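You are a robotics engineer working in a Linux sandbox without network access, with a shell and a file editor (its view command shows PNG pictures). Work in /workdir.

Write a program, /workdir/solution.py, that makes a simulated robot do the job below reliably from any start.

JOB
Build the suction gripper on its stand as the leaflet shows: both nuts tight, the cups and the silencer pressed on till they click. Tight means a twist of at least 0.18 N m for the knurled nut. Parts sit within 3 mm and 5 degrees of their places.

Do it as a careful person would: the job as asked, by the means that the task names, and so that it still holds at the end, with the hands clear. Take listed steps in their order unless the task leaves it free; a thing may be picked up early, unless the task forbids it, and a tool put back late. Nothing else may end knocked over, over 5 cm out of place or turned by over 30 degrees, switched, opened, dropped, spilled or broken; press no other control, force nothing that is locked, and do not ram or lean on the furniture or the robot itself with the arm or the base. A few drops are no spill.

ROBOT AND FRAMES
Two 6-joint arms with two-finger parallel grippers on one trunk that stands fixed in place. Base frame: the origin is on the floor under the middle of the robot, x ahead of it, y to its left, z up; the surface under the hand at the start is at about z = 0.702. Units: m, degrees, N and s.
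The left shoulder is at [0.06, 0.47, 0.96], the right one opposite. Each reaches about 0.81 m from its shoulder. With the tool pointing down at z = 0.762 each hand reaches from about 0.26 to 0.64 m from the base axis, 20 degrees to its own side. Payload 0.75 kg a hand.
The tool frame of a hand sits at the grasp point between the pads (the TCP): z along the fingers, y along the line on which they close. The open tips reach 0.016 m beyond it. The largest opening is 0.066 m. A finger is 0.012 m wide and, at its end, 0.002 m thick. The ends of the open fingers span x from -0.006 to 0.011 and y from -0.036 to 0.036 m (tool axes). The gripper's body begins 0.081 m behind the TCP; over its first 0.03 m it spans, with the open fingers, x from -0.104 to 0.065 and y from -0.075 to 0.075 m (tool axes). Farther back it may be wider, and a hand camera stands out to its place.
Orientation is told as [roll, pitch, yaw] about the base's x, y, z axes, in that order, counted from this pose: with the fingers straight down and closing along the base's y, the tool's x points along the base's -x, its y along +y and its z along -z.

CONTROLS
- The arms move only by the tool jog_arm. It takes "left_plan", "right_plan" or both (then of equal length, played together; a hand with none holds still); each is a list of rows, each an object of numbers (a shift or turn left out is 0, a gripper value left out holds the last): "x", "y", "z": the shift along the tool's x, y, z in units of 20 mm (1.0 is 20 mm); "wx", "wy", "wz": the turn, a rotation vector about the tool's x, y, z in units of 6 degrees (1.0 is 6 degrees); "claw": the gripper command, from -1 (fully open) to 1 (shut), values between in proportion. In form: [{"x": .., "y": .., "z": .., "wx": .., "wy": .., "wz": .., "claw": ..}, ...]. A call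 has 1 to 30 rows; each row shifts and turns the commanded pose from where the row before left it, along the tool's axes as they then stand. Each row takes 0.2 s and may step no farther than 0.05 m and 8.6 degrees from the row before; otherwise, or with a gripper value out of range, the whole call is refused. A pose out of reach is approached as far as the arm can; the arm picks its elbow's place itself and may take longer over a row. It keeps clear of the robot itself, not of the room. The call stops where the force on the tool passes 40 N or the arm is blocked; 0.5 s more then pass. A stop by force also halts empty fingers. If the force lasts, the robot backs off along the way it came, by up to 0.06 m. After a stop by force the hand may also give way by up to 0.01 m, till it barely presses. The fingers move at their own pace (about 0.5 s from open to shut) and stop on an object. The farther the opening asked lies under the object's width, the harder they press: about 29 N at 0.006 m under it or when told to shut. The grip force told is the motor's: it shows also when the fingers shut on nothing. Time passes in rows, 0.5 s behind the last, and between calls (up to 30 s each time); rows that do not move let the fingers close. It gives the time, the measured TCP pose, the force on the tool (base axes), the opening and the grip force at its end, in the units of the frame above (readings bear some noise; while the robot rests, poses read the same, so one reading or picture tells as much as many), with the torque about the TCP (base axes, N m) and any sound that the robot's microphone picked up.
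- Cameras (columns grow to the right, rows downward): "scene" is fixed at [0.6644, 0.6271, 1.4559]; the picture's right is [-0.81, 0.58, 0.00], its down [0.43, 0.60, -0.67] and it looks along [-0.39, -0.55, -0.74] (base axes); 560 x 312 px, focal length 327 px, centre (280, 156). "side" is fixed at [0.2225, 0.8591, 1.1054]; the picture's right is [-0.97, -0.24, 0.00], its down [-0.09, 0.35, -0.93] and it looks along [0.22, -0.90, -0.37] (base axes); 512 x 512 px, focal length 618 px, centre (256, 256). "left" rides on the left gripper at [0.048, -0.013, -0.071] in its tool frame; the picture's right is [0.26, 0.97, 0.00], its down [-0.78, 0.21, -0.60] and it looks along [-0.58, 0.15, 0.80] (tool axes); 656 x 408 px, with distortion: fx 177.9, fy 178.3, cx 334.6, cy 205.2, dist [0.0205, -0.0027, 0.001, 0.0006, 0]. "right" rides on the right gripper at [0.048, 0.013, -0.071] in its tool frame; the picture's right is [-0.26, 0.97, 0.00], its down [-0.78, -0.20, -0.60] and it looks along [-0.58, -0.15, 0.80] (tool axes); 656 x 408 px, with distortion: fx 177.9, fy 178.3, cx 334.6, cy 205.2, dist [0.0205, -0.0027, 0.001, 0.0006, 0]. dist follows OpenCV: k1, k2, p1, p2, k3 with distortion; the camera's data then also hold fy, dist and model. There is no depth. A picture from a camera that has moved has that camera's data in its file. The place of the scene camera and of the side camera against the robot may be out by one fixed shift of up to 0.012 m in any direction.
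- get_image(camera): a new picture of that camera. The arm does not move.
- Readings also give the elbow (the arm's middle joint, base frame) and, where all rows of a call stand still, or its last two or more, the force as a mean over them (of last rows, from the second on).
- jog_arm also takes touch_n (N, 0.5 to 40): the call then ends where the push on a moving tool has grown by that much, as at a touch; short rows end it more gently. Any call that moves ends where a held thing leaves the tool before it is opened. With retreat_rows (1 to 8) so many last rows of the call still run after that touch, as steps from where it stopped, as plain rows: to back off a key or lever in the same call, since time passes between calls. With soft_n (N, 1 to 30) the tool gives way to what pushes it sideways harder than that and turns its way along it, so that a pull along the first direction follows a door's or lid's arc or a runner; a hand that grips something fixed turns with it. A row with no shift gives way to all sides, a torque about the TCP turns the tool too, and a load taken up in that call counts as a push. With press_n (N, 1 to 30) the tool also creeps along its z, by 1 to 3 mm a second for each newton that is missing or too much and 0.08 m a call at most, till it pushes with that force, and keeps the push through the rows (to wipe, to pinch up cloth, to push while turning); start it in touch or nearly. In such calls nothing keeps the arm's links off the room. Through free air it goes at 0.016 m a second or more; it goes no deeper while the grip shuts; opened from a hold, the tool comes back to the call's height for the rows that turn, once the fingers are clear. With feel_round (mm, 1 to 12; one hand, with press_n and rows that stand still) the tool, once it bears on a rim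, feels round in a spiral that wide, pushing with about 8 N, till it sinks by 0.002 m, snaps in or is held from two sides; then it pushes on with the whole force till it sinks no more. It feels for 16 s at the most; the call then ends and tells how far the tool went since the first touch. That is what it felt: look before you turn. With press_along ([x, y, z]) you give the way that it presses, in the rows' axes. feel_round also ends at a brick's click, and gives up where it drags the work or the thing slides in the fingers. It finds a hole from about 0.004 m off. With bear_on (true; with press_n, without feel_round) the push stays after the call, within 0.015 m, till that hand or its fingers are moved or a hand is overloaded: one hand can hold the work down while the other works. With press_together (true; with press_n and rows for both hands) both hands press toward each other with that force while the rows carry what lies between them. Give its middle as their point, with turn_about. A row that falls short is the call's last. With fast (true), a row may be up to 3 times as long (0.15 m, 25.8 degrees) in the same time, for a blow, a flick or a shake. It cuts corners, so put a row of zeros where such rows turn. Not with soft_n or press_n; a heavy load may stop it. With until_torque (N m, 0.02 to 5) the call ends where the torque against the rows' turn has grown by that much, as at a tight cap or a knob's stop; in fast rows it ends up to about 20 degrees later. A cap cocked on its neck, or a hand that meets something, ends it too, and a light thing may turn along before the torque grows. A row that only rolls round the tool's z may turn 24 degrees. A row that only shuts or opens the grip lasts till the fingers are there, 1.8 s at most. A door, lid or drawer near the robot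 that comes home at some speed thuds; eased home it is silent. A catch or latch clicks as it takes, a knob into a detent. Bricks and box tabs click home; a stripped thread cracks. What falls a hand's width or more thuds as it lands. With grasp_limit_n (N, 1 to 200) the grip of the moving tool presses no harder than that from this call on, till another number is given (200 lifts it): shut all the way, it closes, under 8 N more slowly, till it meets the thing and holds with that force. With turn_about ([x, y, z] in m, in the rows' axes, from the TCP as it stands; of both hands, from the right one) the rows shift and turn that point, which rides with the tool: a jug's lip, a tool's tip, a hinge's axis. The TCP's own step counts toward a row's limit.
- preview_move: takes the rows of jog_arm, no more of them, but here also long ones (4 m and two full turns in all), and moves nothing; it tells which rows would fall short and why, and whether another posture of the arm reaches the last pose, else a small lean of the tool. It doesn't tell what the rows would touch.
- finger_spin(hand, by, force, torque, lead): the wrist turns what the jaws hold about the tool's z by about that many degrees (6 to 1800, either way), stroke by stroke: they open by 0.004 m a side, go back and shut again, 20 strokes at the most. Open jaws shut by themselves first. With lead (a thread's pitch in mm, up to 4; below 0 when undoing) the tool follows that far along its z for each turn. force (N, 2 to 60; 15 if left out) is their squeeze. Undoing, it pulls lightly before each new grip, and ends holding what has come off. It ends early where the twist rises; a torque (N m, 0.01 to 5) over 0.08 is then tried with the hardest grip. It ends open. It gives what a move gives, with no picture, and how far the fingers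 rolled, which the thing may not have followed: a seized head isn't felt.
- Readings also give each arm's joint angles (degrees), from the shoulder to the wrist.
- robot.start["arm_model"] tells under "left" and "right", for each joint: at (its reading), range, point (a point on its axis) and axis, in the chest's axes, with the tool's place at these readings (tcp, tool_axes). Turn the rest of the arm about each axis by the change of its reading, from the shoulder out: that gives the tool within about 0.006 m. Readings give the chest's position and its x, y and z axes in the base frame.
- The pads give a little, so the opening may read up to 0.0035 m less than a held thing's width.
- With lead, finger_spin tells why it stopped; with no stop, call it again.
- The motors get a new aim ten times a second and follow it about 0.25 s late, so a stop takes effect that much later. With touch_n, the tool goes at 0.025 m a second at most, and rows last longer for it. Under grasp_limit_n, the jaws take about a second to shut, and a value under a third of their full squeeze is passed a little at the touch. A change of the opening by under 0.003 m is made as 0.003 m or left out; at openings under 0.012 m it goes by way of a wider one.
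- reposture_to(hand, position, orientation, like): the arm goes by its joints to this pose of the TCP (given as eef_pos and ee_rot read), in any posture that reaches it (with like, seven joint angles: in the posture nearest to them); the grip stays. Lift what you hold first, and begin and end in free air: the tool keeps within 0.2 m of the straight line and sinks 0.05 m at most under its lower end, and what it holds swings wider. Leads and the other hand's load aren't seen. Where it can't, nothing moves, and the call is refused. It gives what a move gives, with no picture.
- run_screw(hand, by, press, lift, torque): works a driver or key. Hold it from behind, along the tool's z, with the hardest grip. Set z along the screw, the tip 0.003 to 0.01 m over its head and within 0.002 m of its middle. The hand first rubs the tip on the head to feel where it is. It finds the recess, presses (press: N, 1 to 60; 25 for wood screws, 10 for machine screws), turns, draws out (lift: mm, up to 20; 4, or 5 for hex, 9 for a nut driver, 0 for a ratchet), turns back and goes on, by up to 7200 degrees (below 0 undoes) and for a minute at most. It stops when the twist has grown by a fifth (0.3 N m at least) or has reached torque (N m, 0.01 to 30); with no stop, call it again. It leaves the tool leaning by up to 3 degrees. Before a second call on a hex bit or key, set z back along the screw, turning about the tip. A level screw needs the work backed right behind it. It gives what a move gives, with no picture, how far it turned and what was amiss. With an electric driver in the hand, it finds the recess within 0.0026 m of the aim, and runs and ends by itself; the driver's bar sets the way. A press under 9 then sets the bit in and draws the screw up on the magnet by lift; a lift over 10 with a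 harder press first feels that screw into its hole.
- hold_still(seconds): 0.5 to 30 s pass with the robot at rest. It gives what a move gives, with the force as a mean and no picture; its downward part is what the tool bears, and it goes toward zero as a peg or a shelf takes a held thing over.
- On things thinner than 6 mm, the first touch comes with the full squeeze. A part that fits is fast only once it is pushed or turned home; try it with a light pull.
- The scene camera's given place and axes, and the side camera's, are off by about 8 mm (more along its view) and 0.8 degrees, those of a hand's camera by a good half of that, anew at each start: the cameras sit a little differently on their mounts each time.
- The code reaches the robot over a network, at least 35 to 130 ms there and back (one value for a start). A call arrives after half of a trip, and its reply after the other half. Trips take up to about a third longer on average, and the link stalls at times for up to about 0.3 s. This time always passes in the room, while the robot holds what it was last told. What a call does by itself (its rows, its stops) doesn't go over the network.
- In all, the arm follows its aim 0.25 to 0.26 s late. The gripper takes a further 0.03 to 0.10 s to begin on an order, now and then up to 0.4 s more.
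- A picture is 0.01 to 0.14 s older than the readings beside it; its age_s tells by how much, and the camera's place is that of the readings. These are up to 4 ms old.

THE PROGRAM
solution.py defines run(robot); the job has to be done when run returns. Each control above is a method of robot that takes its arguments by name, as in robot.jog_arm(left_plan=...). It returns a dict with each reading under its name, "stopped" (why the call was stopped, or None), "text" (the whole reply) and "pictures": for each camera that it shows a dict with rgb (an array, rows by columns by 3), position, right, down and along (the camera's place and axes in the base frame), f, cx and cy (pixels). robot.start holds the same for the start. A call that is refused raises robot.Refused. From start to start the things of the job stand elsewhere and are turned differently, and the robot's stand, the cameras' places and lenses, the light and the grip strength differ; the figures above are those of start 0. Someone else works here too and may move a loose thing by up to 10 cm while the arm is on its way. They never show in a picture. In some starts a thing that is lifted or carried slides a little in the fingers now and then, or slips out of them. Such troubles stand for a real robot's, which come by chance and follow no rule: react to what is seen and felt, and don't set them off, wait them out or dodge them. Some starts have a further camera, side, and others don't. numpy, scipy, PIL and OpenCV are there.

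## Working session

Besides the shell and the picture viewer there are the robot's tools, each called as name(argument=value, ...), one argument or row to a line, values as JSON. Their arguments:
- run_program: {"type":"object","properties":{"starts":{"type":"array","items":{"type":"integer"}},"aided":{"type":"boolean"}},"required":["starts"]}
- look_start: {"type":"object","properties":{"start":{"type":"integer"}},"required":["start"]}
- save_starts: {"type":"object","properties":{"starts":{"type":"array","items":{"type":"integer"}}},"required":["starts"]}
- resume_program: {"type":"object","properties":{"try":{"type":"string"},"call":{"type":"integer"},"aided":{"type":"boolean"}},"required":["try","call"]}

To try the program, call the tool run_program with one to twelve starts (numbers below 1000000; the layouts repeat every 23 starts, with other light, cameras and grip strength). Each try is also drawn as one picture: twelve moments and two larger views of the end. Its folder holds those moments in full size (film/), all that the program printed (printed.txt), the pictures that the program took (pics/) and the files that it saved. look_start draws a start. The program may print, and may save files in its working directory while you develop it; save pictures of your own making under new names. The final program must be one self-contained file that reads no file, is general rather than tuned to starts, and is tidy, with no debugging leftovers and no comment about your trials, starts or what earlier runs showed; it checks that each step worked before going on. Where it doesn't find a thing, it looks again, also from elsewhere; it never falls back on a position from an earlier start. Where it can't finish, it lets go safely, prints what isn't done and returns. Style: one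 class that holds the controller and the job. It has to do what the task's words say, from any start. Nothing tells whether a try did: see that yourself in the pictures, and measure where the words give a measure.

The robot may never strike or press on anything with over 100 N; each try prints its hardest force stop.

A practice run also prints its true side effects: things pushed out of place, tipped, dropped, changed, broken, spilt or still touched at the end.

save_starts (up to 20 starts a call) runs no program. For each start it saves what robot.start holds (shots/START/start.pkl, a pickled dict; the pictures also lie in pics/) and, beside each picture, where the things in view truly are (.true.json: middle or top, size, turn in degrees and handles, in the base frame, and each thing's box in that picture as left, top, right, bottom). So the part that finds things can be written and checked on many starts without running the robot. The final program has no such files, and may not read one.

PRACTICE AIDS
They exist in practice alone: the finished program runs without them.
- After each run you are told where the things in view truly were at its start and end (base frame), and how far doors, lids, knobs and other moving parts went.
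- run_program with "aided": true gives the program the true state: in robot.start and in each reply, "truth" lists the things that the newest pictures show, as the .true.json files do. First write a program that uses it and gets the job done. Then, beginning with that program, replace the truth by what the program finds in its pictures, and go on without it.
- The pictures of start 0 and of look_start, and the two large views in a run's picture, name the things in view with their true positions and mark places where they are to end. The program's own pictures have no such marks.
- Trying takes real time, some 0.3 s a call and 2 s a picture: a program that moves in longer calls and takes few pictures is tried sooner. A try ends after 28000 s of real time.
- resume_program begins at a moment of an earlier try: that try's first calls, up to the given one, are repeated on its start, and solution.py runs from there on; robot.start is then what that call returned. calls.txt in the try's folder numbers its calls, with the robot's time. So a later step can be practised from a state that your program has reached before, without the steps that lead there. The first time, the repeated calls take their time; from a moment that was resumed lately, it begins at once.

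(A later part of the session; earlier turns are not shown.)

```bash
cd /workdir && ls -la && ls src runs && wc -l src/* x_common.py
```

```text
total 368
drwxr-xr-x  8 agent agent   4096 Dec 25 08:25 .
drwxr-xr-x 22 root  root    4096 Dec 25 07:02 ..
-rw-r--r--  1 agent agent   4082 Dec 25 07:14 base.py
-rw-r--r--  1 agent agent   2418 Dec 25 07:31 calib.py
-rw-r--r--  1 agent agent   4043 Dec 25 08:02 dev.py
-rw-r--r--  1 agent agent   1025 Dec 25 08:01 devrun.py
-rw-r--r--  1 agent agent   1643 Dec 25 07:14 e1.py
-rw-r--r--  1 agent agent   1559 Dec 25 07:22 e2.py
-rw-r--r--  1 agent agent   1158 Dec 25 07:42 e3.py
-rw-r--r--  1 agent agent    881 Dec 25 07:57 e4.py
-rw-r--r--  1 agent agent    534 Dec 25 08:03 e5.py
-rw-r--r--  1 agent agent   1526 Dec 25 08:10 e6.py
-rw-r--r--  1 agent agent   1206 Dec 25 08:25 e7.py
-rw-r--r--  1 agent agent   1595 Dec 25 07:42 fake.py
-rw-r--r--  1 agent agent   3050 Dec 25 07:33 fing.pkl
-rw-r--r--  1 agent agent   1486 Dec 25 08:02 ident.py
-rw-r--r--  1 agent agent 144867 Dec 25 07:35 loc.pkl
-rwxr-xr-x  1 agent agent    264 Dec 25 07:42 mk.sh
drwxr-xr-x  2 agent agent   4096 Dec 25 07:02 pics
drwxr-xr-x 28 agent agent   4096 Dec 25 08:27 runs
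drwxr-xr-x 25 agent agent   4096 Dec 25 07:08 shots
-rw-r--r--  1 agent agent    443 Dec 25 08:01 show.py
-rw-r--r--  1 agent agent  50765 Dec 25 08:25 solution.py
drwxr-xr-x  2 agent agent   4096 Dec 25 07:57 src
drwxr-xr-x  3 agent agent   4096 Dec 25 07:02 start0
-rw-r--r--  1 agent agent    505 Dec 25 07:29 t1.py
-rw-r--r--  1 agent agent    201 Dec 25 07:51 t10.py
-rw-r--r--  1 agent agent    442 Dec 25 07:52 t11.py
-rw-r--r--  1 agent agent   1154 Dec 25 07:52 t12.py
-rw-r--r--  1 agent agent   1302 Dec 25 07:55 t13.py
-rw-r--r--  1 agent agent   1239 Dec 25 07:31 t2.py
-rw-r--r--  1 agent agent    950 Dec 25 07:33 t3.py
-rw-r--r--  1 agent agent   1323 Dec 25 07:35 t4.py
-rw-r--r--  1 agent agent   1959 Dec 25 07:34 t5.py
-rw-r--r--  1 agent agent   1851 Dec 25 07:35 t6.py
-rw-r--r--  1 agent agent   2824 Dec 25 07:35 t7.py
-rw-r--r--  1 agent agent    808 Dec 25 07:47 t8.py
-rw-r--r--  1 agent agent   2260 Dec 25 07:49 t9.py
-rw-r--r--  1 agent agent    498 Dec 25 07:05 up.py
drwxr-xr-x  2 agent agent   4096 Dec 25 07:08 v
-rw-r--r--  1 agent agent   4346 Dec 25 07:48 vdev.py
-rw-r--r--  1 agent agent   6544 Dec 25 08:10 x_common.py
runs:
003_start0
004_start0
004_start19
004_start4
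005_start0
005_start8
006_start0
006_start1
006_start10
006_start11
006_start2
006_start3
006_start4
006_start5
006_start6
006_start7
006_start8
006_start9
007_start0
007_start4
007_start7
007_start9
008_start4
009_start0
009_start9
010_start4

src:
a_geom.py
b_shapes.py
c_models.py
d_vision.py
d_zfind.py
e_arm.py
e_zroom.py
f_control.py
g_move.py
   94 src/a_geom.py
  131 src/b_shapes.py
   62 src/c_models.py
  178 src/d_vision.py
   43 src/d_zfind.py
   65 src/e_arm.py
   59 src/e_zroom.py
  183 src/f_control.py
   34 src/g_move.py
   87 x_common.py
  936 total
```

```bash
cd /workdir && cat src/a_geom.py src/b_shapes.py src/c_models.py
```

```text
"""Build the suction gripper on its stand, as the leaflet shows."""
from itertools import product
from types import SimpleNamespace as Record

import cv2
import numpy as np

cv2.setNumThreads(1)
MM = 0.001
DEG = np.pi / 180
TABLE = 0.702
UP = np.array([0.0, 0.0, 1.0])


# ---------------------------------------------------------------- rigid motions

def unit(v):
    return v / np.maximum(np.linalg.norm(v, axis=-1, keepdims=True), 1e-12)


def norm(v):
    return np.linalg.norm(v, axis=-1)


def wrap(angle):
    return (angle + np.pi) % (2 * np.pi) - np.pi


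def spin(axis, angle):
    """Rotation(s) about coordinate axis 0, 1 or 2."""
    angle = np.asarray(angle, float)
    i, j = (axis + 1) % 3, (axis + 2) % 3
    R = np.zeros(angle.shape + (3, 3))
    R[..., axis, axis] = 1
    R[..., i, i] = R[..., j, j] = np.cos(angle)
    R[..., j, i] = np.sin(angle)
    R[..., i, j] = -R[..., j, i]
    return R


def rotation(vector):
    return cv2.Rodrigues(np.array(vector, float))[0]


def rotvec(R):
    w = np.array([R[2, 1] - R[1, 2], R[0, 2] - R[2, 0], R[1, 0] - R[0, 1]]) / 2
    if np.trace(R) > 2.99:
        return w * (1 + w @ w / 6)
    return cv2.Rodrigues(np.array(R))[0].ravel()


def frame(R=None, p=(0, 0, 0)):
    R, p = np.eye(3) if R is None else R, np.asarray(p, float)
    T = np.zeros(np.broadcast_shapes(R.shape[:-2], p.shape[:-1]) + (4, 4))
    T[..., :3, :3], T[..., :3, 3], T[..., 3, 3] = R, p, 1
    return T


def inverse(T):
    R = np.swapaxes(T[..., :3, :3], -1, -2)
    return frame(R, -(R @ T[..., :3, 3:])[..., 0])


def apply(T, points):
    return np.asarray(points, float) @ np.swapaxes(T[..., :3, :3], -1, -2) + (
        T[..., None, :3, 3] if T.ndim > 2 else T[:3, 3])


def shifted(T, offset):
    return frame(T[..., :3, :3], T[..., :3, 3] + offset)


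def twist(step, centre):
    """The motion that shifts by step[:3] and turns by step[3:] about a point."""
    R = rotation(step[3:])
    return frame(R, centre + step[:3] - R @ centre)


def difference(A, B):
    """The shift and turn, in outer axes, that lead from pose B to pose A."""
    return np.r_[A[:3, 3] - B[:3, 3], rotvec(A[:3, :3] @ B[:3, :3].T)]


def align(a, b):
    """The least rotation that takes direction a to direction b."""
    axis = np.cross(a, b)
    if norm(axis) < 1e-9:
        axis = np.cross(a, [0.6, 0.8, 0.0]) * 1e-9
    return rotation(unit(axis) * np.arctan2(norm(np.cross(a, b)), a @ b))


def spread(shift, turn):
    """A pose covariance from deviations in mm and degrees."""
    return np.diag(np.r_[np.ones(3) * shift * MM, np.ones(3) * turn * DEG] ** 2)


# ---------------------------------------------------------------- shapes (mm)

# How an outline shows: the weights of red, green and blue, whether the inside is higher (1),
# lower (-1) or either (0), and the least step that counts, with white at 1.
PAINTS = {
    'blue': ((-1, 0, 1), 1, 0.035), 'brass': ((1, 0, -1), 1, 0.035), 'green': ((-1, 1, 0), 1, 0.025),
    'red': ((1, -1, 0), 1, 0.035), 'dark': ((0.3, 0.4, 0.3), -1, 0.03), 'hole': ((0.3, 0.4, 0.3), -1, 0.025),
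    'metal': ((0.3, 0.4, 0.3), 0, 0.02), 'crease': ((0.3, 0.4, 0.3), 0, 0.015), 'none': ((0, 0, 0), 0, 1.0)}
PAINT = {name: i for i, name in enumerate(PAINTS)}
CHANNEL, POLARITY, CONTRAST = (np.array(column, np.float32) for column in zip(*PAINTS.values()))


def block(corners, paint, creases=False, step=5.0):
    """A six-faced solid; corner 4i + 2j + k is the low (0) or high (1) one along x, y and z."""
    V = np.array(corners, float) * MM
    planes, rims = {}, []
    for bit in (4, 2, 1):
        for high in (0, bit):
            a, b, c, d = V[[i for i in range(8) if i & bit == high]]
            middle = (a + b + c + d) / 4
            n = unit(np.cross(d - a, c - b))
            n = n * np.sign(n @ (middle - V.mean(0)))
            planes[bit, high] = np.r_[n, n @ middle]
    for bit in (4, 2, 1):
        for i in (i for i in range(8) if not i & bit):
            edge = V[i | bit] - V[i]
            count = max(1, int(norm(edge) / (step * MM)))
            sides = [planes[other, i & other][:3] for other in (4, 2, 1) if other != bit]
            rims += [np.r_[V[i] + edge * (k + 0.5) / count, unit(edge), *sides, PAINT[paint], creases]
                     for k in range(count)]
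    return Record(planes=np.array(list(planes.values())), corners=V, rims=rims, paint=PAINT[paint])


def box(x, y, z, paint, creases=False, step=5.0):
    return block([(a, b, c) for a in x for b in y for c in z], paint, creases, step)


def lathe(profile, paint, x=0.0, y=0.0, creases=(), step=1.2):
    """A solid of revolution about z from (height, radius) pairs; creases lists rims that show."""
    P = np.array([(profile[0][0], 0), *profile, (profile[-1][0], 0)], float) * MM
    along = unit(np.diff(P, axis=0))
    centre, rims, flanks = np.array([x, y, 0.0]) * MM, [], []
    for i in range(1, len(P) - 1):
        (dz0, dr0), (dz1, dr1), (z, r) = along[i - 1], along[i], P[i]
        if dr0 * dz1 - dz0 * dr1 > 0.1:
            count = int(np.clip(2 * np.pi * r / (step * MM), 12, 48))
            for angle in np.arange(count) * 2 * np.pi / count:
                out = np.array([np.cos(angle), np.sin(angle), 0])
                rims.append(np.r_[centre + out * r + UP * z, np.cross(UP, out), out * dz0 - UP * dr0,
                                  out * dz1 - UP * dr1, PAINT[paint], i - 1 in creases])
        if dz1 > 0.1:
            count = int(round(norm(P[i + 1] - P[i]) / (step * MM)))
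            flanks += [np.r_[P[i] + (P[i + 1] - P[i]) * (k + 0.5) / count, dz1, dr1, centre[:2], PAINT[paint]]
                       for k in range(count)]
    cones = [np.r_[a[0], b[0], a[1], b[1], centre[:2], PAINT[paint]]
             for a, b in zip(P, P[1:]) if b[0] > a[0]]
    return Record(cones=cones, rims=rims, flanks=flanks)


def hole(x, y, z, diameter, facing=1):
    """A dark opening in a face that looks up (1) or down (-1)."""
    count = int(np.clip(diameter * 1.6, 10, 20))
    turn = np.arange(count) * 2 * np.pi / count
    outs = np.stack([np.cos(turn), np.sin(turn), 0 * turn], 1)
    return Record(holes=[np.r_[(np.array([x, y, z]) + out * diameter / 2) * MM, np.cross(UP, out), out, UP * facing]
                         for out in outs])


def shape(*pieces):
    """Joins pieces into the arrays that outlines, sight lines and clearances are worked out from."""
    def gather(name, width):
        return np.array([row for piece in pieces for row in getattr(piece, name, [])]).reshape(-1, width)
    blocks = [piece for piece in pieces if hasattr(piece, 'planes')]
    s = Record(rims=gather('rims', 14), flanks=gather('flanks', 7), holes=gather('holes', 12),
               cones=gather('cones', 7), blocks=blocks)
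    s.centre = (s.rims[:, :3].min(0) + s.rims[:, :3].max(0)) / 2
    s.radius = norm(s.rims[:, :3] - s.centre).max() + 2 * MM
    return s


def outline(s, eye):
    """The edge samples of a shape that face an eye: places, tangents, outward ways and paints."""
    r = s.rims
    sight = unit(eye - r[:, :3])
    first, second = (sight * r[:, 6:9]).sum(1), (sight * r[:, 9:12]).sum(1)
    most, least, creased = np.maximum(first, second), np.minimum(first, second), r[:, 13] > 0
    top = np.where(first > second, r[:, 8], r[:, 11]) > 0.9
    edge = (least < -0.02) & (most > np.where(creased & ~top, 0.3, 0))
    crease = creased & (least > 0.02)
    back = np.where((first < second)[:, None], r[:, 6:9], r[:, 9:12])
    out = np.cross(r[:, 3:6], sight)
    out *= np.sign((out * (back + r[:, 6:9] + r[:, 9:12])).sum(1))[:, None]
    parts = [np.c_[r[:, :6], out, np.where(crease, PAINT['crease'], r[:, 12])][edge | crease]]
    h = s.holes
    parts.append(np.c_[h[:, :9], np.full(len(h), PAINT['hole'])][(unit(eye - h[:, :3]) * h[:, 9:]).sum(1) > 0.25])
    if len(s.flanks):
        z, radius, dz, dr, x, y, paint = s.flanks.T
        cosine = (dz * radius + dr * (eye[2] - z)) / (dz * np.maximum(np.hypot(eye[0] - x, eye[1] - y), 1e-6))
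        for side in (1, -1):
            angle = np.arctan2(eye[1] - y, eye[0] - x) + side * np.arccos(np.clip(cosine, -1, 1))
            c, n = np.cos(angle), np.sin(angle)
            parts.append(np.c_[x + radius * c, y + radius * n, z, dr * c, dr * n, dz,
                               dz * c, dz * n, -dr, paint][np.abs(cosine) < 0.97])
    return np.vstack(parts)


def crossings(s, eye, ways, reach):
    """For each solid of a shape: its paint, and whether each sight line meets it within its reach."""
    paints, hits = [], []
    for b in s.blocks:
        slope = ways @ b.planes[:, :3].T
        t = (b.planes[:, 3] - b.planes[:, :3] @ eye) / np.where(np.abs(slope) < 1e-9, 1e-9, slope)
        enter = np.where(slope < 0, t, 0).max(1)
        paints.append([b.paint])
        hits.append((enter < np.minimum(np.where(slope < 0, 9.0, t).min(1), reach))[:, None])
    if len(s.cones):
        z0, z1, r0, r1, x, y, paint = s.cones.T
        dx, dy, dz = ways.T[:, :, None]
        dz = np.where(np.abs(dz) < 1e-9, 1e-9, dz)
        ta, tb = (z0 - eye[2]) / dz, (z1 - eye[2]) / dz
        near, far = np.maximum(np.minimum(ta, tb), 0), np.minimum(np.maximum(ta, tb), reach[:, None])
        k = (r1 - r0) / (z1 - z0)
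        ex, ey, er = eye[0] - x, eye[1] - y, r0 + k * (eye[2] - z0)
        a, b, c = dx * dx + dy * dy - (k * dz) ** 2, ex * dx + ey * dy - er * k * dz, ex * ex + ey * ey - er * er
        middle = np.clip(-b / np.where(np.abs(a) < 1e-12, 1e-12, a), near, far)
        least = np.minimum.reduce([(a * t + 2 * b) * t + c for t in (near, far, middle)])
        paints.append(paint)
        hits.append((near < far) & (least < 0))
    return np.concatenate(paints), np.hstack(hits)


STEM_SEATS = [(x, y) for x in (-50, 0, 50) for y in (17, -17)]
STUDS = (-90, 90)
PORT = 128

PROFILES = {
    'stem': [(0, 5), (1, 6), (18, 6), (18, 9), (32, 9), (32, 6), (63, 6), (63, 4), (72, 4), (74, 2.8)],
    'spacer': [(0, 9), (14, 9)],
    'nut': [(0, 13), (14, 13)],
    'orange': [(0, 7.5), (14, 7.5), (15, 9), (18, 7), (21, 9), (25, 7), (32, 10.5)],
    'green': [(0, 7.5), (13, 7.5), (15, 11), (18, 8), (21, 11), (25, 8), (32, 12)],
    'red': [(0, 7.5), (13, 7.5), (15, 13), (18, 9), (21, 13), (25, 9), (32, 15)],
    'silencer': [(0, 5), (14, 5), (14, 9), (20, 9), (46, 9)],
}


def make_shapes():
    P = PROFILES
    return {
        'stem': shape(lathe(P['stem'], 'brass', step=1.8), hole(0, 0, 74, 3.5)),
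        'spacer': shape(lathe(P['spacer'], 'dark'), hole(0, 0, 14, 6.6), hole(0, 0, 0, 6.6, -1)),
        'nut': shape(lathe(P['nut'], 'metal', creases=(0, 1)), hole(0, 0, 14, 6), hole(0, 0, 0, 6, -1)),
        'orange': shape(lathe(P['orange'], 'brass'), hole(0, 0, 0, 8, -1)),
        'green': shape(lathe(P['green'], 'green'), hole(0, 0, 0, 8, -1)),
        'red': shape(lathe(P['red'], 'red'), hole(0, 0, 0, 8, -1)),
        'silencer': shape(lathe(P['silencer'][:4], 'dark'), lathe(P['silencer'][3:], 'brass')),
        'manifold': shape(box((-104.8, 144.8), (-27.8, 27.8), (0.5, 22), 'blue', True),
                          *[lathe([(22, 3), (53.5, 3)], 'none', x) for x in STUDS],
                          *[hole(x, y, 22, 12.15) for x, y in STEM_SEATS],
                          hole(25, 0, 22, 10), hole(-25, 0, 22, 8.15), hole(PORT, 0, 22, 9.8)),
        'keeper': shape(box((-105, 105), (-28, 28), (0, 8), 'metal', True),
                        *[hole(x, y, 8, 13) for x, y in STEM_SEATS], *[hole(x, 0, 8, 7) for x in STUDS]),
        'stand': shape(box((-110, 150), (-50, 50), (0, 10), 'dark', True),
                       *[box((x - 12, x + 12), (-22, 22), (10, 30), 'metal', True, 4) for x in (-90, 125)],
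                       *[box((x - 10, x + 10), (-12, 12), (0, 4), 'dark', step=4) for x in (-120, 160)],
                       lathe([(10, 45), (20, 45), (20, 41.5), (30, 41.5)], 'metal', creases=(1, 3), step=4),
                       lathe([(30, 5), (46, 5)], 'metal', 25, creases=(1,)),
                       lathe([(30, 4), (46, 4)], 'metal', -25, creases=(1,))),
        'leaflet': shape(block([(x, y + 0.47 * up, 0.88 * up) for x in (-210, 210) for y in (0, 3) for up in (2, 297)],
                               'metal', step=8)),
        'rack': shape(box((-122, 122), (-44, 44), (0, 24), 'metal', True)),
        'board': shape(box((-122, 122), (-44, 44), (0, 16), 'metal', True)),
    }


SHAPES = make_shapes()


def finger(side):
    """One finger with its knuckle, in tool axes, with the edge of its tip on the plane y = 0."""
    corners = [(-25.3, 6.7, -50), (-1.2, 0, 16), (-23.3, 30.9, -50), (-1.2, 1.9, 16),
               (21.7, 6.7, -50), (8.6, 0, 16), (21.7, 30.9, -50), (8.6, 1.9, 16)]
    return shape(block(np.array(corners) * [1, side, 1], 'dark', step=1.5),
                 box((-27, 33), (3 * side, 34 * side), (-85, -48), 'none'))


FINGERS = {side: finger(side) for side in (1, -1)}


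def fingers(opening):
    return [(FINGERS[side], frame(None, (0, side * opening / 2, 0))) for side in (1, -1)]
```

```bash
cd /workdir && cat src/d_vision.py src/d_zfind.py src/e_arm.py src/e_zroom.py
```

```text
# ---------------------------------------------------------------- pictures

def make_view(picture, pose):
    """A white-balanced picture with its lens and its camera's pose."""
    rgb = picture['rgb'].astype(np.float32)
    sample = rgb[::4, ::4].reshape(-1, 3)
    grey = sample[np.ptp(sample, axis=1) < 0.25 * sample.max(1)]
    level = grey.sum(1)
    white = np.median(grey[level >= np.percentile(level, 75)], axis=0)
    lens = np.array([[picture['f'], 0, picture['cx']], [0, picture.get('fy', picture['f']), picture['cy']], [0, 0, 1]])
    return Record(rgb=rgb / (white / white.mean() * max(white.mean(), 110)), lens=lens, T=pose,
                  bend=np.array(picture.get('dist', np.zeros(5)), float), blinds=[])


def camera_pose(picture):
    U, _, V = np.linalg.svd(np.array([picture['right'], picture['down'], picture['along']]).T)
    return frame(U @ V, picture['position'])


def project(view, points):
    """Pixels of points; those behind or far beside the camera land outside the picture."""
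    c = (points - view.T[:3, 3]) @ view.T[:3, :3]
    xy = c[..., :2] / np.maximum(c[..., 2:], 1e-4)
    x, y = np.moveaxis(xy * np.minimum(1, 2.6 / np.maximum(norm(xy), 1e-9))[..., None], -1, 0)
    k1, k2, p1, p2 = view.bend[:4]
    r = x * x + y * y
    gain = 1 + r * (k1 + r * k2)
    u = x * gain + 2 * p1 * x * y + p2 * (r + 2 * x * x)
    v = y * gain + 2 * p2 * x * y + p1 * (r + 2 * y * y)
    return np.stack([view.lens[0, 0] * u + view.lens[0, 2], view.lens[1, 1] * v + view.lens[1, 2]], -1)


def sight_lines(view, pixels):
    flat = cv2.undistortPoints(np.array(pixels, float).reshape(-1, 1, 2), view.lens, view.bend).reshape(-1, 2)
    return unit(np.c_[flat, np.ones(len(flat))] @ view.T[:3, :3].T)


def on_level(view, pixels, height):
    """Where the sight lines of pixels meet a level plane."""
    ways = sight_lines(view, pixels)
    return view.T[:3, 3] + ways * ((height - view.T[2, 3]) / np.minimum(ways[:, 2:], -1e-3))


def in_picture(view, pixels, margin=3):
    height, width = view.rgb.shape[:2]
    return ((pixels > margin) & (pixels < (width - 1 - margin, height - 1 - margin))).all(-1)


def sample(image, pixels):
    pixels = pixels.astype(np.float32)
    return cv2.remap(image, pixels[..., 0], pixels[..., 1], cv2.INTER_CUBIC, borderMode=cv2.BORDER_REPLICATE)


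def hidden(view, points, bodies, paints=None):
    """Which points lie behind a body, or in line with a solid of their own paint."""
    eye = view.T[:3, 3]
    ways, reach = unit(points - eye), norm(points - eye)
    result = np.zeros(len(points), bool)
    for s, T in bodies:
        centre = apply(T, s.centre) - eye
        near = np.flatnonzero(~result & (centre @ centre - (ways @ centre) ** 2 < s.radius ** 2))
        if len(near):
            local = (eye - T[:3, 3]) @ T[:3, :3], ways[near] @ T[:3, :3]
            result[near] = crossings(s, *local, reach[near] - 1.5 * MM)[1].any(1)
            if paints is not None:
                solid, hits = crossings(s, *local, reach[near] + 1)
                result[near] |= (hits & (solid == paints[near, None])).any(1)
    return result


def visible_edges(view, bodies, others):
    """The edge samples of (shape, pose) bodies that a picture should show."""
    eye = view.T[:3, 3]
    rows = []
    for owner, (s, T) in enumerate(bodies):
        e = outline(s, (eye - T[:3, 3]) @ T[:3, :3])
        R = T[:3, :3].T
        rows.append(np.c_[apply(T, e[:, :3]), e[:, 3:6] @ R, e[:, 6:9] @ R, e[:, 9], np.full(len(e), owner)])
    e = np.vstack(rows)
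    e = e[in_picture(view, project(view, e[:, :3])) & (e[:, 9] != PAINT['none'])]
    points, pixels, paints = e[:, :3], project(view, e[:, :3]), e[:, 9].astype(int)
    along = unit(project(view, points + 1e-4 * e[:, 3:6]) - pixels)
    normals = along[:, ::-1] * [1, -1]
    slopes = np.stack([((project(view, points + 1e-5 * axis) - pixels) * normals).sum(1) / 1e-5
                       for axis in np.eye(3)], 1)
    sign = np.sign((slopes * e[:, 6:9]).sum(1))[:, None]
    normals, slopes = normals * sign, slopes * sign
    aside = slopes / np.maximum((slopes ** 2).sum(1), 1.0)[:, None]
    inner = np.isin(paints, (PAINT['hole'], PAINT['crease']))
    foreign = others + [(s, view.T @ T) for s, T in view.blinds]
    drop = (hidden(view, points + np.where(inner, 0, 1.0)[:, None] * aside, bodies, np.where(inner, -1, paints))
            | hidden(view, points + 2.5 * aside, foreign, np.where(paints <= PAINT['red'], paints, -1))
            | hidden(view, points - 2.5 * aside, foreign))
    keep = ~drop & (norm(slopes) > 1)
    return Record(points=points[keep], pixels=pixels[keep], normals=normals[keep], slopes=slopes[keep],
                  paints=paints[keep], owners=e[keep, 10].astype(int))


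def edge_steps(view, edges, span):
    """How sharply the picture steps, as each edge should, at half pixels across it."""
    offsets = np.arange(-2 * span - 2, 2 * span + 3) / 2
    across = edges.pixels[:, None] + offsets[:, None] * edges.normals[:, None]
    along = edges.normals[:, None, ::-1] * [0.8, -0.8]
    colours = sum(sample(view.rgb, across + k * along) for k in (-1, 0, 1)) / 3
    values = np.einsum('nkc,nc->nk', colours, CHANNEL[edges.paints])
    steps = (values[:, :-4] + values[:, 1:-3] - values[:, 3:-1] - values[:, 4:]) / 2
    polarity = POLARITY[edges.paints][:, None]
    return np.where(polarity == 0, np.abs(steps), steps * polarity) / CONTRAST[edges.paints][:, None]


def edge_peaks(steps):
    """The offset of every step's peak, and its strength (zero where there is none)."""
    left, middle, right = steps[:, :-2], steps[:, 1:-1], steps[:, 2:]
    peak = (middle >= left) & (middle > right) & (middle > 1)
    fine = 0.5 * (left - right) / np.minimum(left - 2 * middle + right, -1e-6)
    places = (np.arange(middle.shape[1]) - (middle.shape[1] - 1) / 2 + np.where(peak, fine, 0)) / 2
    return places, np.where(peak, middle, 0)


def coarse_step(view, edges, slopes, cov, rng):
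    """Searches the whole prior for the motion that lays most edge samples on steps."""
    every = max(1, len(slopes) // 200)
    edges = Record(**{name: value[::every] for name, value in vars(edges).items()})
    slopes = slopes[::every]
    root = np.linalg.cholesky(cov)
    gain = slopes @ root
    sigma = np.percentile(norm(gain), 80)
    span = int(np.clip(3 * sigma + 2, 4, 45))
    strength = edge_peaks(edge_steps(view, edges, span))[1]
    marks = (np.minimum(strength, 3) / 3).astype(np.float32)
    rows, middle = np.arange(len(marks))[:, None] * marks.shape[1], (marks.shape[1] - 1) / 2
    trials, width = rng.normal(size=(6, 900)) * 1.2, max(sigma / 3, 0.8)
    trials[:, 0] = 0
    while True:
        bell = np.exp(-0.5 * (np.arange(-int(5 * width), int(5 * width) + 1) / (2 * width)) ** 2)
        near = np.minimum(cv2.filter2D(marks, -1, bell[None], borderType=cv2.BORDER_CONSTANT), 1).ravel()
        at = np.clip(np.rint(2 * gain @ trials + middle), 0, 2 * middle).astype(int)
        score = near[rows + at].mean(0) - 0.002 * (trials ** 2).sum(0)
        best = trials[:, np.argsort(-score)[:25]]
        if width < 0.55:
            return root @ best[:, 0]
        scatter = np.linalg.cholesky(np.linalg.inv(np.eye(6) + gain.T @ gain / (len(gain) * 0.25 * width ** 2)))
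        trials = np.c_[best, np.repeat(best, 16, axis=1) + scatter @ rng.normal(size=(6, 400))]
        width *= 0.7


def fit(view, bodies, others, centre, cov, coarse=True):
    """Moves bodies together, within a prior about a centre, until their edges lie on the picture's.

    Gives the motion, its covariance, the share of edge samples matched, and their number."""
    total, prior, rng = np.zeros(6), np.linalg.inv(cov), np.random.default_rng(0)
    result = Record(motion=np.eye(4), step=total, cov=cov, share=0.0, count=0, info=np.zeros((6, 6)), edges=None)
    for stage in range(4):
        motion = twist(total, centre)
        edges = visible_edges(view, [(s, motion @ T) for s, T in bodies], others)
        if len(edges.points) < 8:
            return result
        slopes = np.c_[edges.slopes, np.cross(edges.points - centre - total[:3], edges.slopes)]
        if stage == 0 and coarse:
            total = coarse_step(view, edges, slopes, cov, rng)
            continue
        places, strength = edge_peaks(edge_steps(view, edges, 5))
        step, rows = np.zeros(6), np.arange(len(slopes))
        for width in (2.5, 1.7, 1.2, 0.9, 0.8) if stage < 2 else (1.2, 0.9, 0.8):
            misses = places - (slopes @ step)[:, None]
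            pick = np.argmax(np.sqrt(strength) * np.exp(-0.5 * (misses / (1.5 * width)) ** 2), axis=1)
            miss, sure = misses[rows, pick], np.minimum(strength[rows, pick], 3) / 3
            weights = sure * np.maximum(1 - (miss / (2 * width)) ** 2, 0) ** 2 / 0.5 ** 2
            info = slopes.T @ (slopes * weights[:, None])
            step = step + np.linalg.solve(info + prior, slopes.T @ (weights * miss) - prior @ (total + step))
        total = np.r_[total[:3] + step[:3], rotvec(rotation(step[3:]) @ rotation(total[3:]))]
        if np.abs(slopes @ step).max() < 0.6:
            break
    edges.found, edges.miss = (sure > 0) & (np.abs(miss) < 1), miss
    return Record(motion=twist(total, centre), step=total, cov=np.linalg.inv(info + prior), info=info,
                  share=edges.found.mean(), count=int(edges.found.sum()), edges=edges)


def top_view(view, height, cell):
    """A picture laid out on a level plane around its camera: colours, places, and where it shows that plane."""
    steps = np.arange(-0.33, 0.33, cell)
    places = np.stack(np.broadcast_arrays(view.T[0, 3] + 0.08 + steps[:, None], view.T[1, 3] + steps, height), -1)
    pixels, few = project(view, places), places[::3, ::3]
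    blind = hidden(view, few.reshape(-1, 3), [(s, view.T @ T) for s, T in view.blinds]).reshape(few.shape[:2])
    blind = cv2.resize(cv2.dilate(blind.astype(np.uint8), np.ones((3, 3))), pixels.shape[:2]) > 0
    return Record(rgb=sample(cv2.GaussianBlur(view.rgb, (0, 0), 0.8), pixels), places=places,
                  shown=in_picture(view, pixels) & ~blind)


def plate_guesses(view, s, foot, count=6):
    """The level poses at which the rims of a plate's top face lie on most edges of a picture."""
    cell, level = 0.003, s.blocks[0].corners[:, 2].max()
    rims = outline(s, s.centre + 0.5 * UP)
    rims = rims[(np.abs(rims[:, 2] - level) < 1e-4) & (rims[:, 9] != PAINT['none'])]
    rims = rims[::max(1, len(rims) // 70)]
    top = top_view(view, foot + level, cell)
    grey = np.log(np.maximum(top.rgb[..., 1], 0.05))
    gx, gy = cv2.Sobel(grey, -1, 0, 1), cv2.Sobel(grey, -1, 1, 0)
    strength = np.minimum(np.hypot(gx, gy) / 0.3, 1) * top.shown
    pad = int(s.radius / cell) + 12
    maps = []
    for way in np.arange(12) * np.pi / 12:
        along = cv2.dilate((strength * np.cos(np.arctan2(gy, gx) - way) ** 8).astype(np.float32), np.ones((3, 3)))
        along = np.where(top.shown, along - 0.7 * cv2.blur(along, (11, 11)), 0.12)
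        maps.append(np.pad(along.astype(np.float32), pad))
    guesses, size = [], len(grey)
    for yaw in np.arange(0, 2 * np.pi, 3 * DEG):
        cells = np.rint(rims[:, :3] @ spin(2, yaw).T / cell).astype(int) + pad
        ways = np.rint((np.arctan2(rims[:, 7], rims[:, 6]) + yaw) * 12 / np.pi).astype(int) % 12
        score = sum(maps[way][i:i + size, j:j + size] for (i, j, _), way in zip(cells, ways))
        for _ in range(2):
            i, j = np.unravel_index(score.argmax(), score.shape)
            guesses.append((score[i, j], yaw, top.places[i, j] - UP * level))
            score[max(i - 8, 0):i + 8, max(j - 8, 0):j + 8] = 0
    best = []
    for _, yaw, p in sorted(guesses, key=lambda guess: -guess[0]):
        if all(norm(p - other) > 0.02 or abs(wrap(yaw - turn)) > 10 * DEG for turn, other in best):
            best.append((yaw, p))
    return [frame(spin(2, yaw), p) for yaw, p in best[:count]]


# ---------------------------------------------------------------- the arm

UPPER_ARM, FOREARM, HAND = np.array([0.05955, 0.0, 0.3]), 0.3, 0.1997
FLANGE = spin(1, np.pi / 2)
DOWNWARD = np.diag([-1.0, 1.0, -1.0])
LOWEST, HIGHEST = np.radians([[-150, -60, 20, -120, 12, -171], [150, 68.5, 160, 120, 122, 171]])
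DEAD_BAND = np.radians([0.3, 0.7, 0.38, 0, 0, 0])
PLAY = np.diag(np.radians([0.05, 0.08, 0.1, 0.12, 0.12, 0.12]) ** 2)
WIDEST = 0.066


def linkage(shoulder, q):
    """For joint angles: the tool's pose, the joints' axes and a point on each."""
    turret = spin(2, q[..., 0])
    upper = turret @ spin(1, q[..., 1])
    fore = upper @ spin(1, q[..., 2] - np.pi / 2)
    rolled = fore @ spin(0, q[..., 3])
    bent = rolled @ spin(1, q[..., 4])
    elbow = shoulder + upper @ UPPER_ARM
    wrist = elbow + fore[..., 0] * FOREARM
    T = frame(bent @ spin(0, q[..., 5]) @ FLANGE, wrist + bent[..., 0] * HAND)
    axes = [turret[..., 2], turret[..., 1], upper[..., 1], fore[..., 0], rolled[..., 1], bent[..., 0]]
    return Record(T=T, axes=axes, points=[shoulder, shoulder, elbow, wrist, wrist, wrist])


def jacobian(shoulder, q, centre):
    """The shift of a point on the tool, and the tool's turn, for each joint."""
    links = linkage(shoulder, q)
    return np.r_[np.cross(links.axes, centre - np.array(links.points)).T, np.array(links.axes).T]


def joint_angles(shoulder, T):
    """The joint angles for tool poses; the elbow is straight where they are too far away."""
    wrist = T[..., :3, 3] - T[..., :3, 2] * HAND - shoulder
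    turn, out, up = np.arctan2(wrist[..., 1], wrist[..., 0]), norm(wrist[..., :2]), wrist[..., 2]
    length, span = norm(UPPER_ARM), norm(wrist)
    lean = np.arctan2(out, up) - np.arccos(np.clip((length ** 2 + span ** 2 - FOREARM ** 2) / (2 * length * span), -1, 1))
    lift = lean - np.arctan2(UPPER_ARM[0], UPPER_ARM[2])
    slope = np.arctan2(length * np.cos(lean) - up, out - length * np.sin(lean))
    M = np.swapaxes(spin(2, turn) @ spin(1, slope), -1, -2) @ T[..., :3, :3] @ FLANGE.T
    return np.stack([turn, lift, slope - lift + np.pi / 2, np.arctan2(M[..., 1, 0], -M[..., 2, 0]),
                     np.arccos(np.clip(M[..., 0, 0], -1, 1)), np.arctan2(M[..., 0, 1], M[..., 0, 2])], -1)


def leeway(q):
    """How far the joints are from the nearest end of their working range."""
    return np.minimum(q - LOWEST, HIGHEST - q).min(-1)


def pointing(p, heading=0.0, tilt=0.0, roll=0.0):
    """A tool pose: fingers down, tilted toward a heading, and rolled about themselves."""
    return frame(spin(2, heading) @ spin(1, -np.asarray(tilt)) @ DOWNWARD @ spin(2, roll), p)


def lever(R, offset):
    """Carries a small motion from axes R to the outer axes and to a point at an offset."""
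    return np.block([[R, np.cross(R.T, offset).T], [np.zeros((3, 3)), R]])


def row_between(A, B):
    step = inverse(A) @ B
    return dict(zip(('x', 'y', 'z', 'wx', 'wy', 'wz'),
                    np.r_[step[:3, 3] / 0.02, rotvec(step[:3, :3]) / (6 * DEG)].tolist()))


# ---------------------------------------------------------------- room for the hand

def distance(s, points):
    """How far points, in a shape's axes, lie outside it."""
    gaps = [(points @ b.planes[:, :3].T - b.planes[:, 3]).max(1) for b in s.blocks]
    if len(s.cones):
        z0, z1, r0, r1, x, y, _ = s.cones.T
        px, py, pz = points.T[:, :, None]
        out = np.hypot(px - x, py - y) - r0 - (r1 - r0) * np.clip((pz - z0) / (z1 - z0), 0, 1)
        over = np.maximum(z0 - pz, pz - z1)
        gaps.append((np.hypot(np.maximum(out, 0), np.maximum(over, 0)) + np.minimum(np.maximum(out, over), 0)).min(1))
    return np.min(gaps, axis=0)


def clearance(poses, points, bodies, enough=0.02, floor=TABLE):
    """For each pose, the least gap between its points (x, y, z, margin) and the table or a body."""
    places = apply(poses, points[:, :3])
    gaps = np.minimum((places[..., 2] - floor - points[:, 3]).min(1), enough)
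    places, reach = places.reshape(-1, 3), enough + points[:, 3].max()
    x = np.ascontiguousarray(places[:, 0])
    for s, T in bodies:
        rim = apply(T, s.rims[:, :3])
        low, high = rim.min(0) - reach, rim.max(0) + reach
        near = np.flatnonzero((x > low[0]) & (x < high[0]))
        near = near[((places[near] > low) & (places[near] < high)).all(1)]
        if len(near):
            pose, point = np.divmod(near, len(points))
            np.minimum.at(gaps, pose, distance(s, (places[near] - T[:3, 3]) @ T[:3, :3]) - points[point, 3])
    return gaps


def skin(x, y, z, counts, margin):
    """Points on the faces of a block whose x and y ranges change from its first z to its second."""
    u, v, w = (a.ravel() for a in np.meshgrid(*[np.linspace(0, 1, n) for n in counts]))
    def between(ends, k):
        low, high = np.outer(1 - w, ends[0]).T + np.outer(w, ends[1]).T
        return low + (high - low) * k
    points = np.c_[between(x, u), between(y, v), z[0] + (z[1] - z[0]) * w, margin[0] + (margin[1] - margin[0]) * w]
    return points[(u % 1 == 0) | (v % 1 == 0) | (w == 0)] * MM


FINGER_SKIN = np.vstack([skin([(-3, 9), (-8, 12)], [(0, 2), (2, 10)], (16, -2), (3, 2, 5), (0, 0.5)),
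                         skin([(-10, 13), (-25, 22)], [(2, 12), (7, 31)], (-7, -50), (4, 2, 6), (1, 3)),
                         skin([(-27, 33)] * 2, [(3, 34)] * 2, (-52, -78), (4, 3, 2), (4, 5))])
BODY_SKIN = np.vstack([skin([(-104, 65)] * 2, [(-75, 75)] * 2, (-81, -111), (11, 9, 2), (3, 3)),
                       skin([(40, 72)] * 2, [(-34, 34)] * 2, (-66, -100), (2, 5, 2), (3, 3)),
                       skin([(-60, 60), (-40, 40)], [(-50, 50), (-40, 40)], (-140, -210), (3, 3, 3), (12, 12))])


def hand_points(opening):
    finger_points = FINGER_SKIN + (0, opening / 2, 0, 0)
    return np.vstack([finger_points, finger_points * (1, -1, 1, 1), BODY_SKIN])


def part_points(s, T):
    points = apply(T, s.rims[::max(1, len(s.rims) // 90), :3])
    return np.c_[points, np.zeros(len(points))]
```

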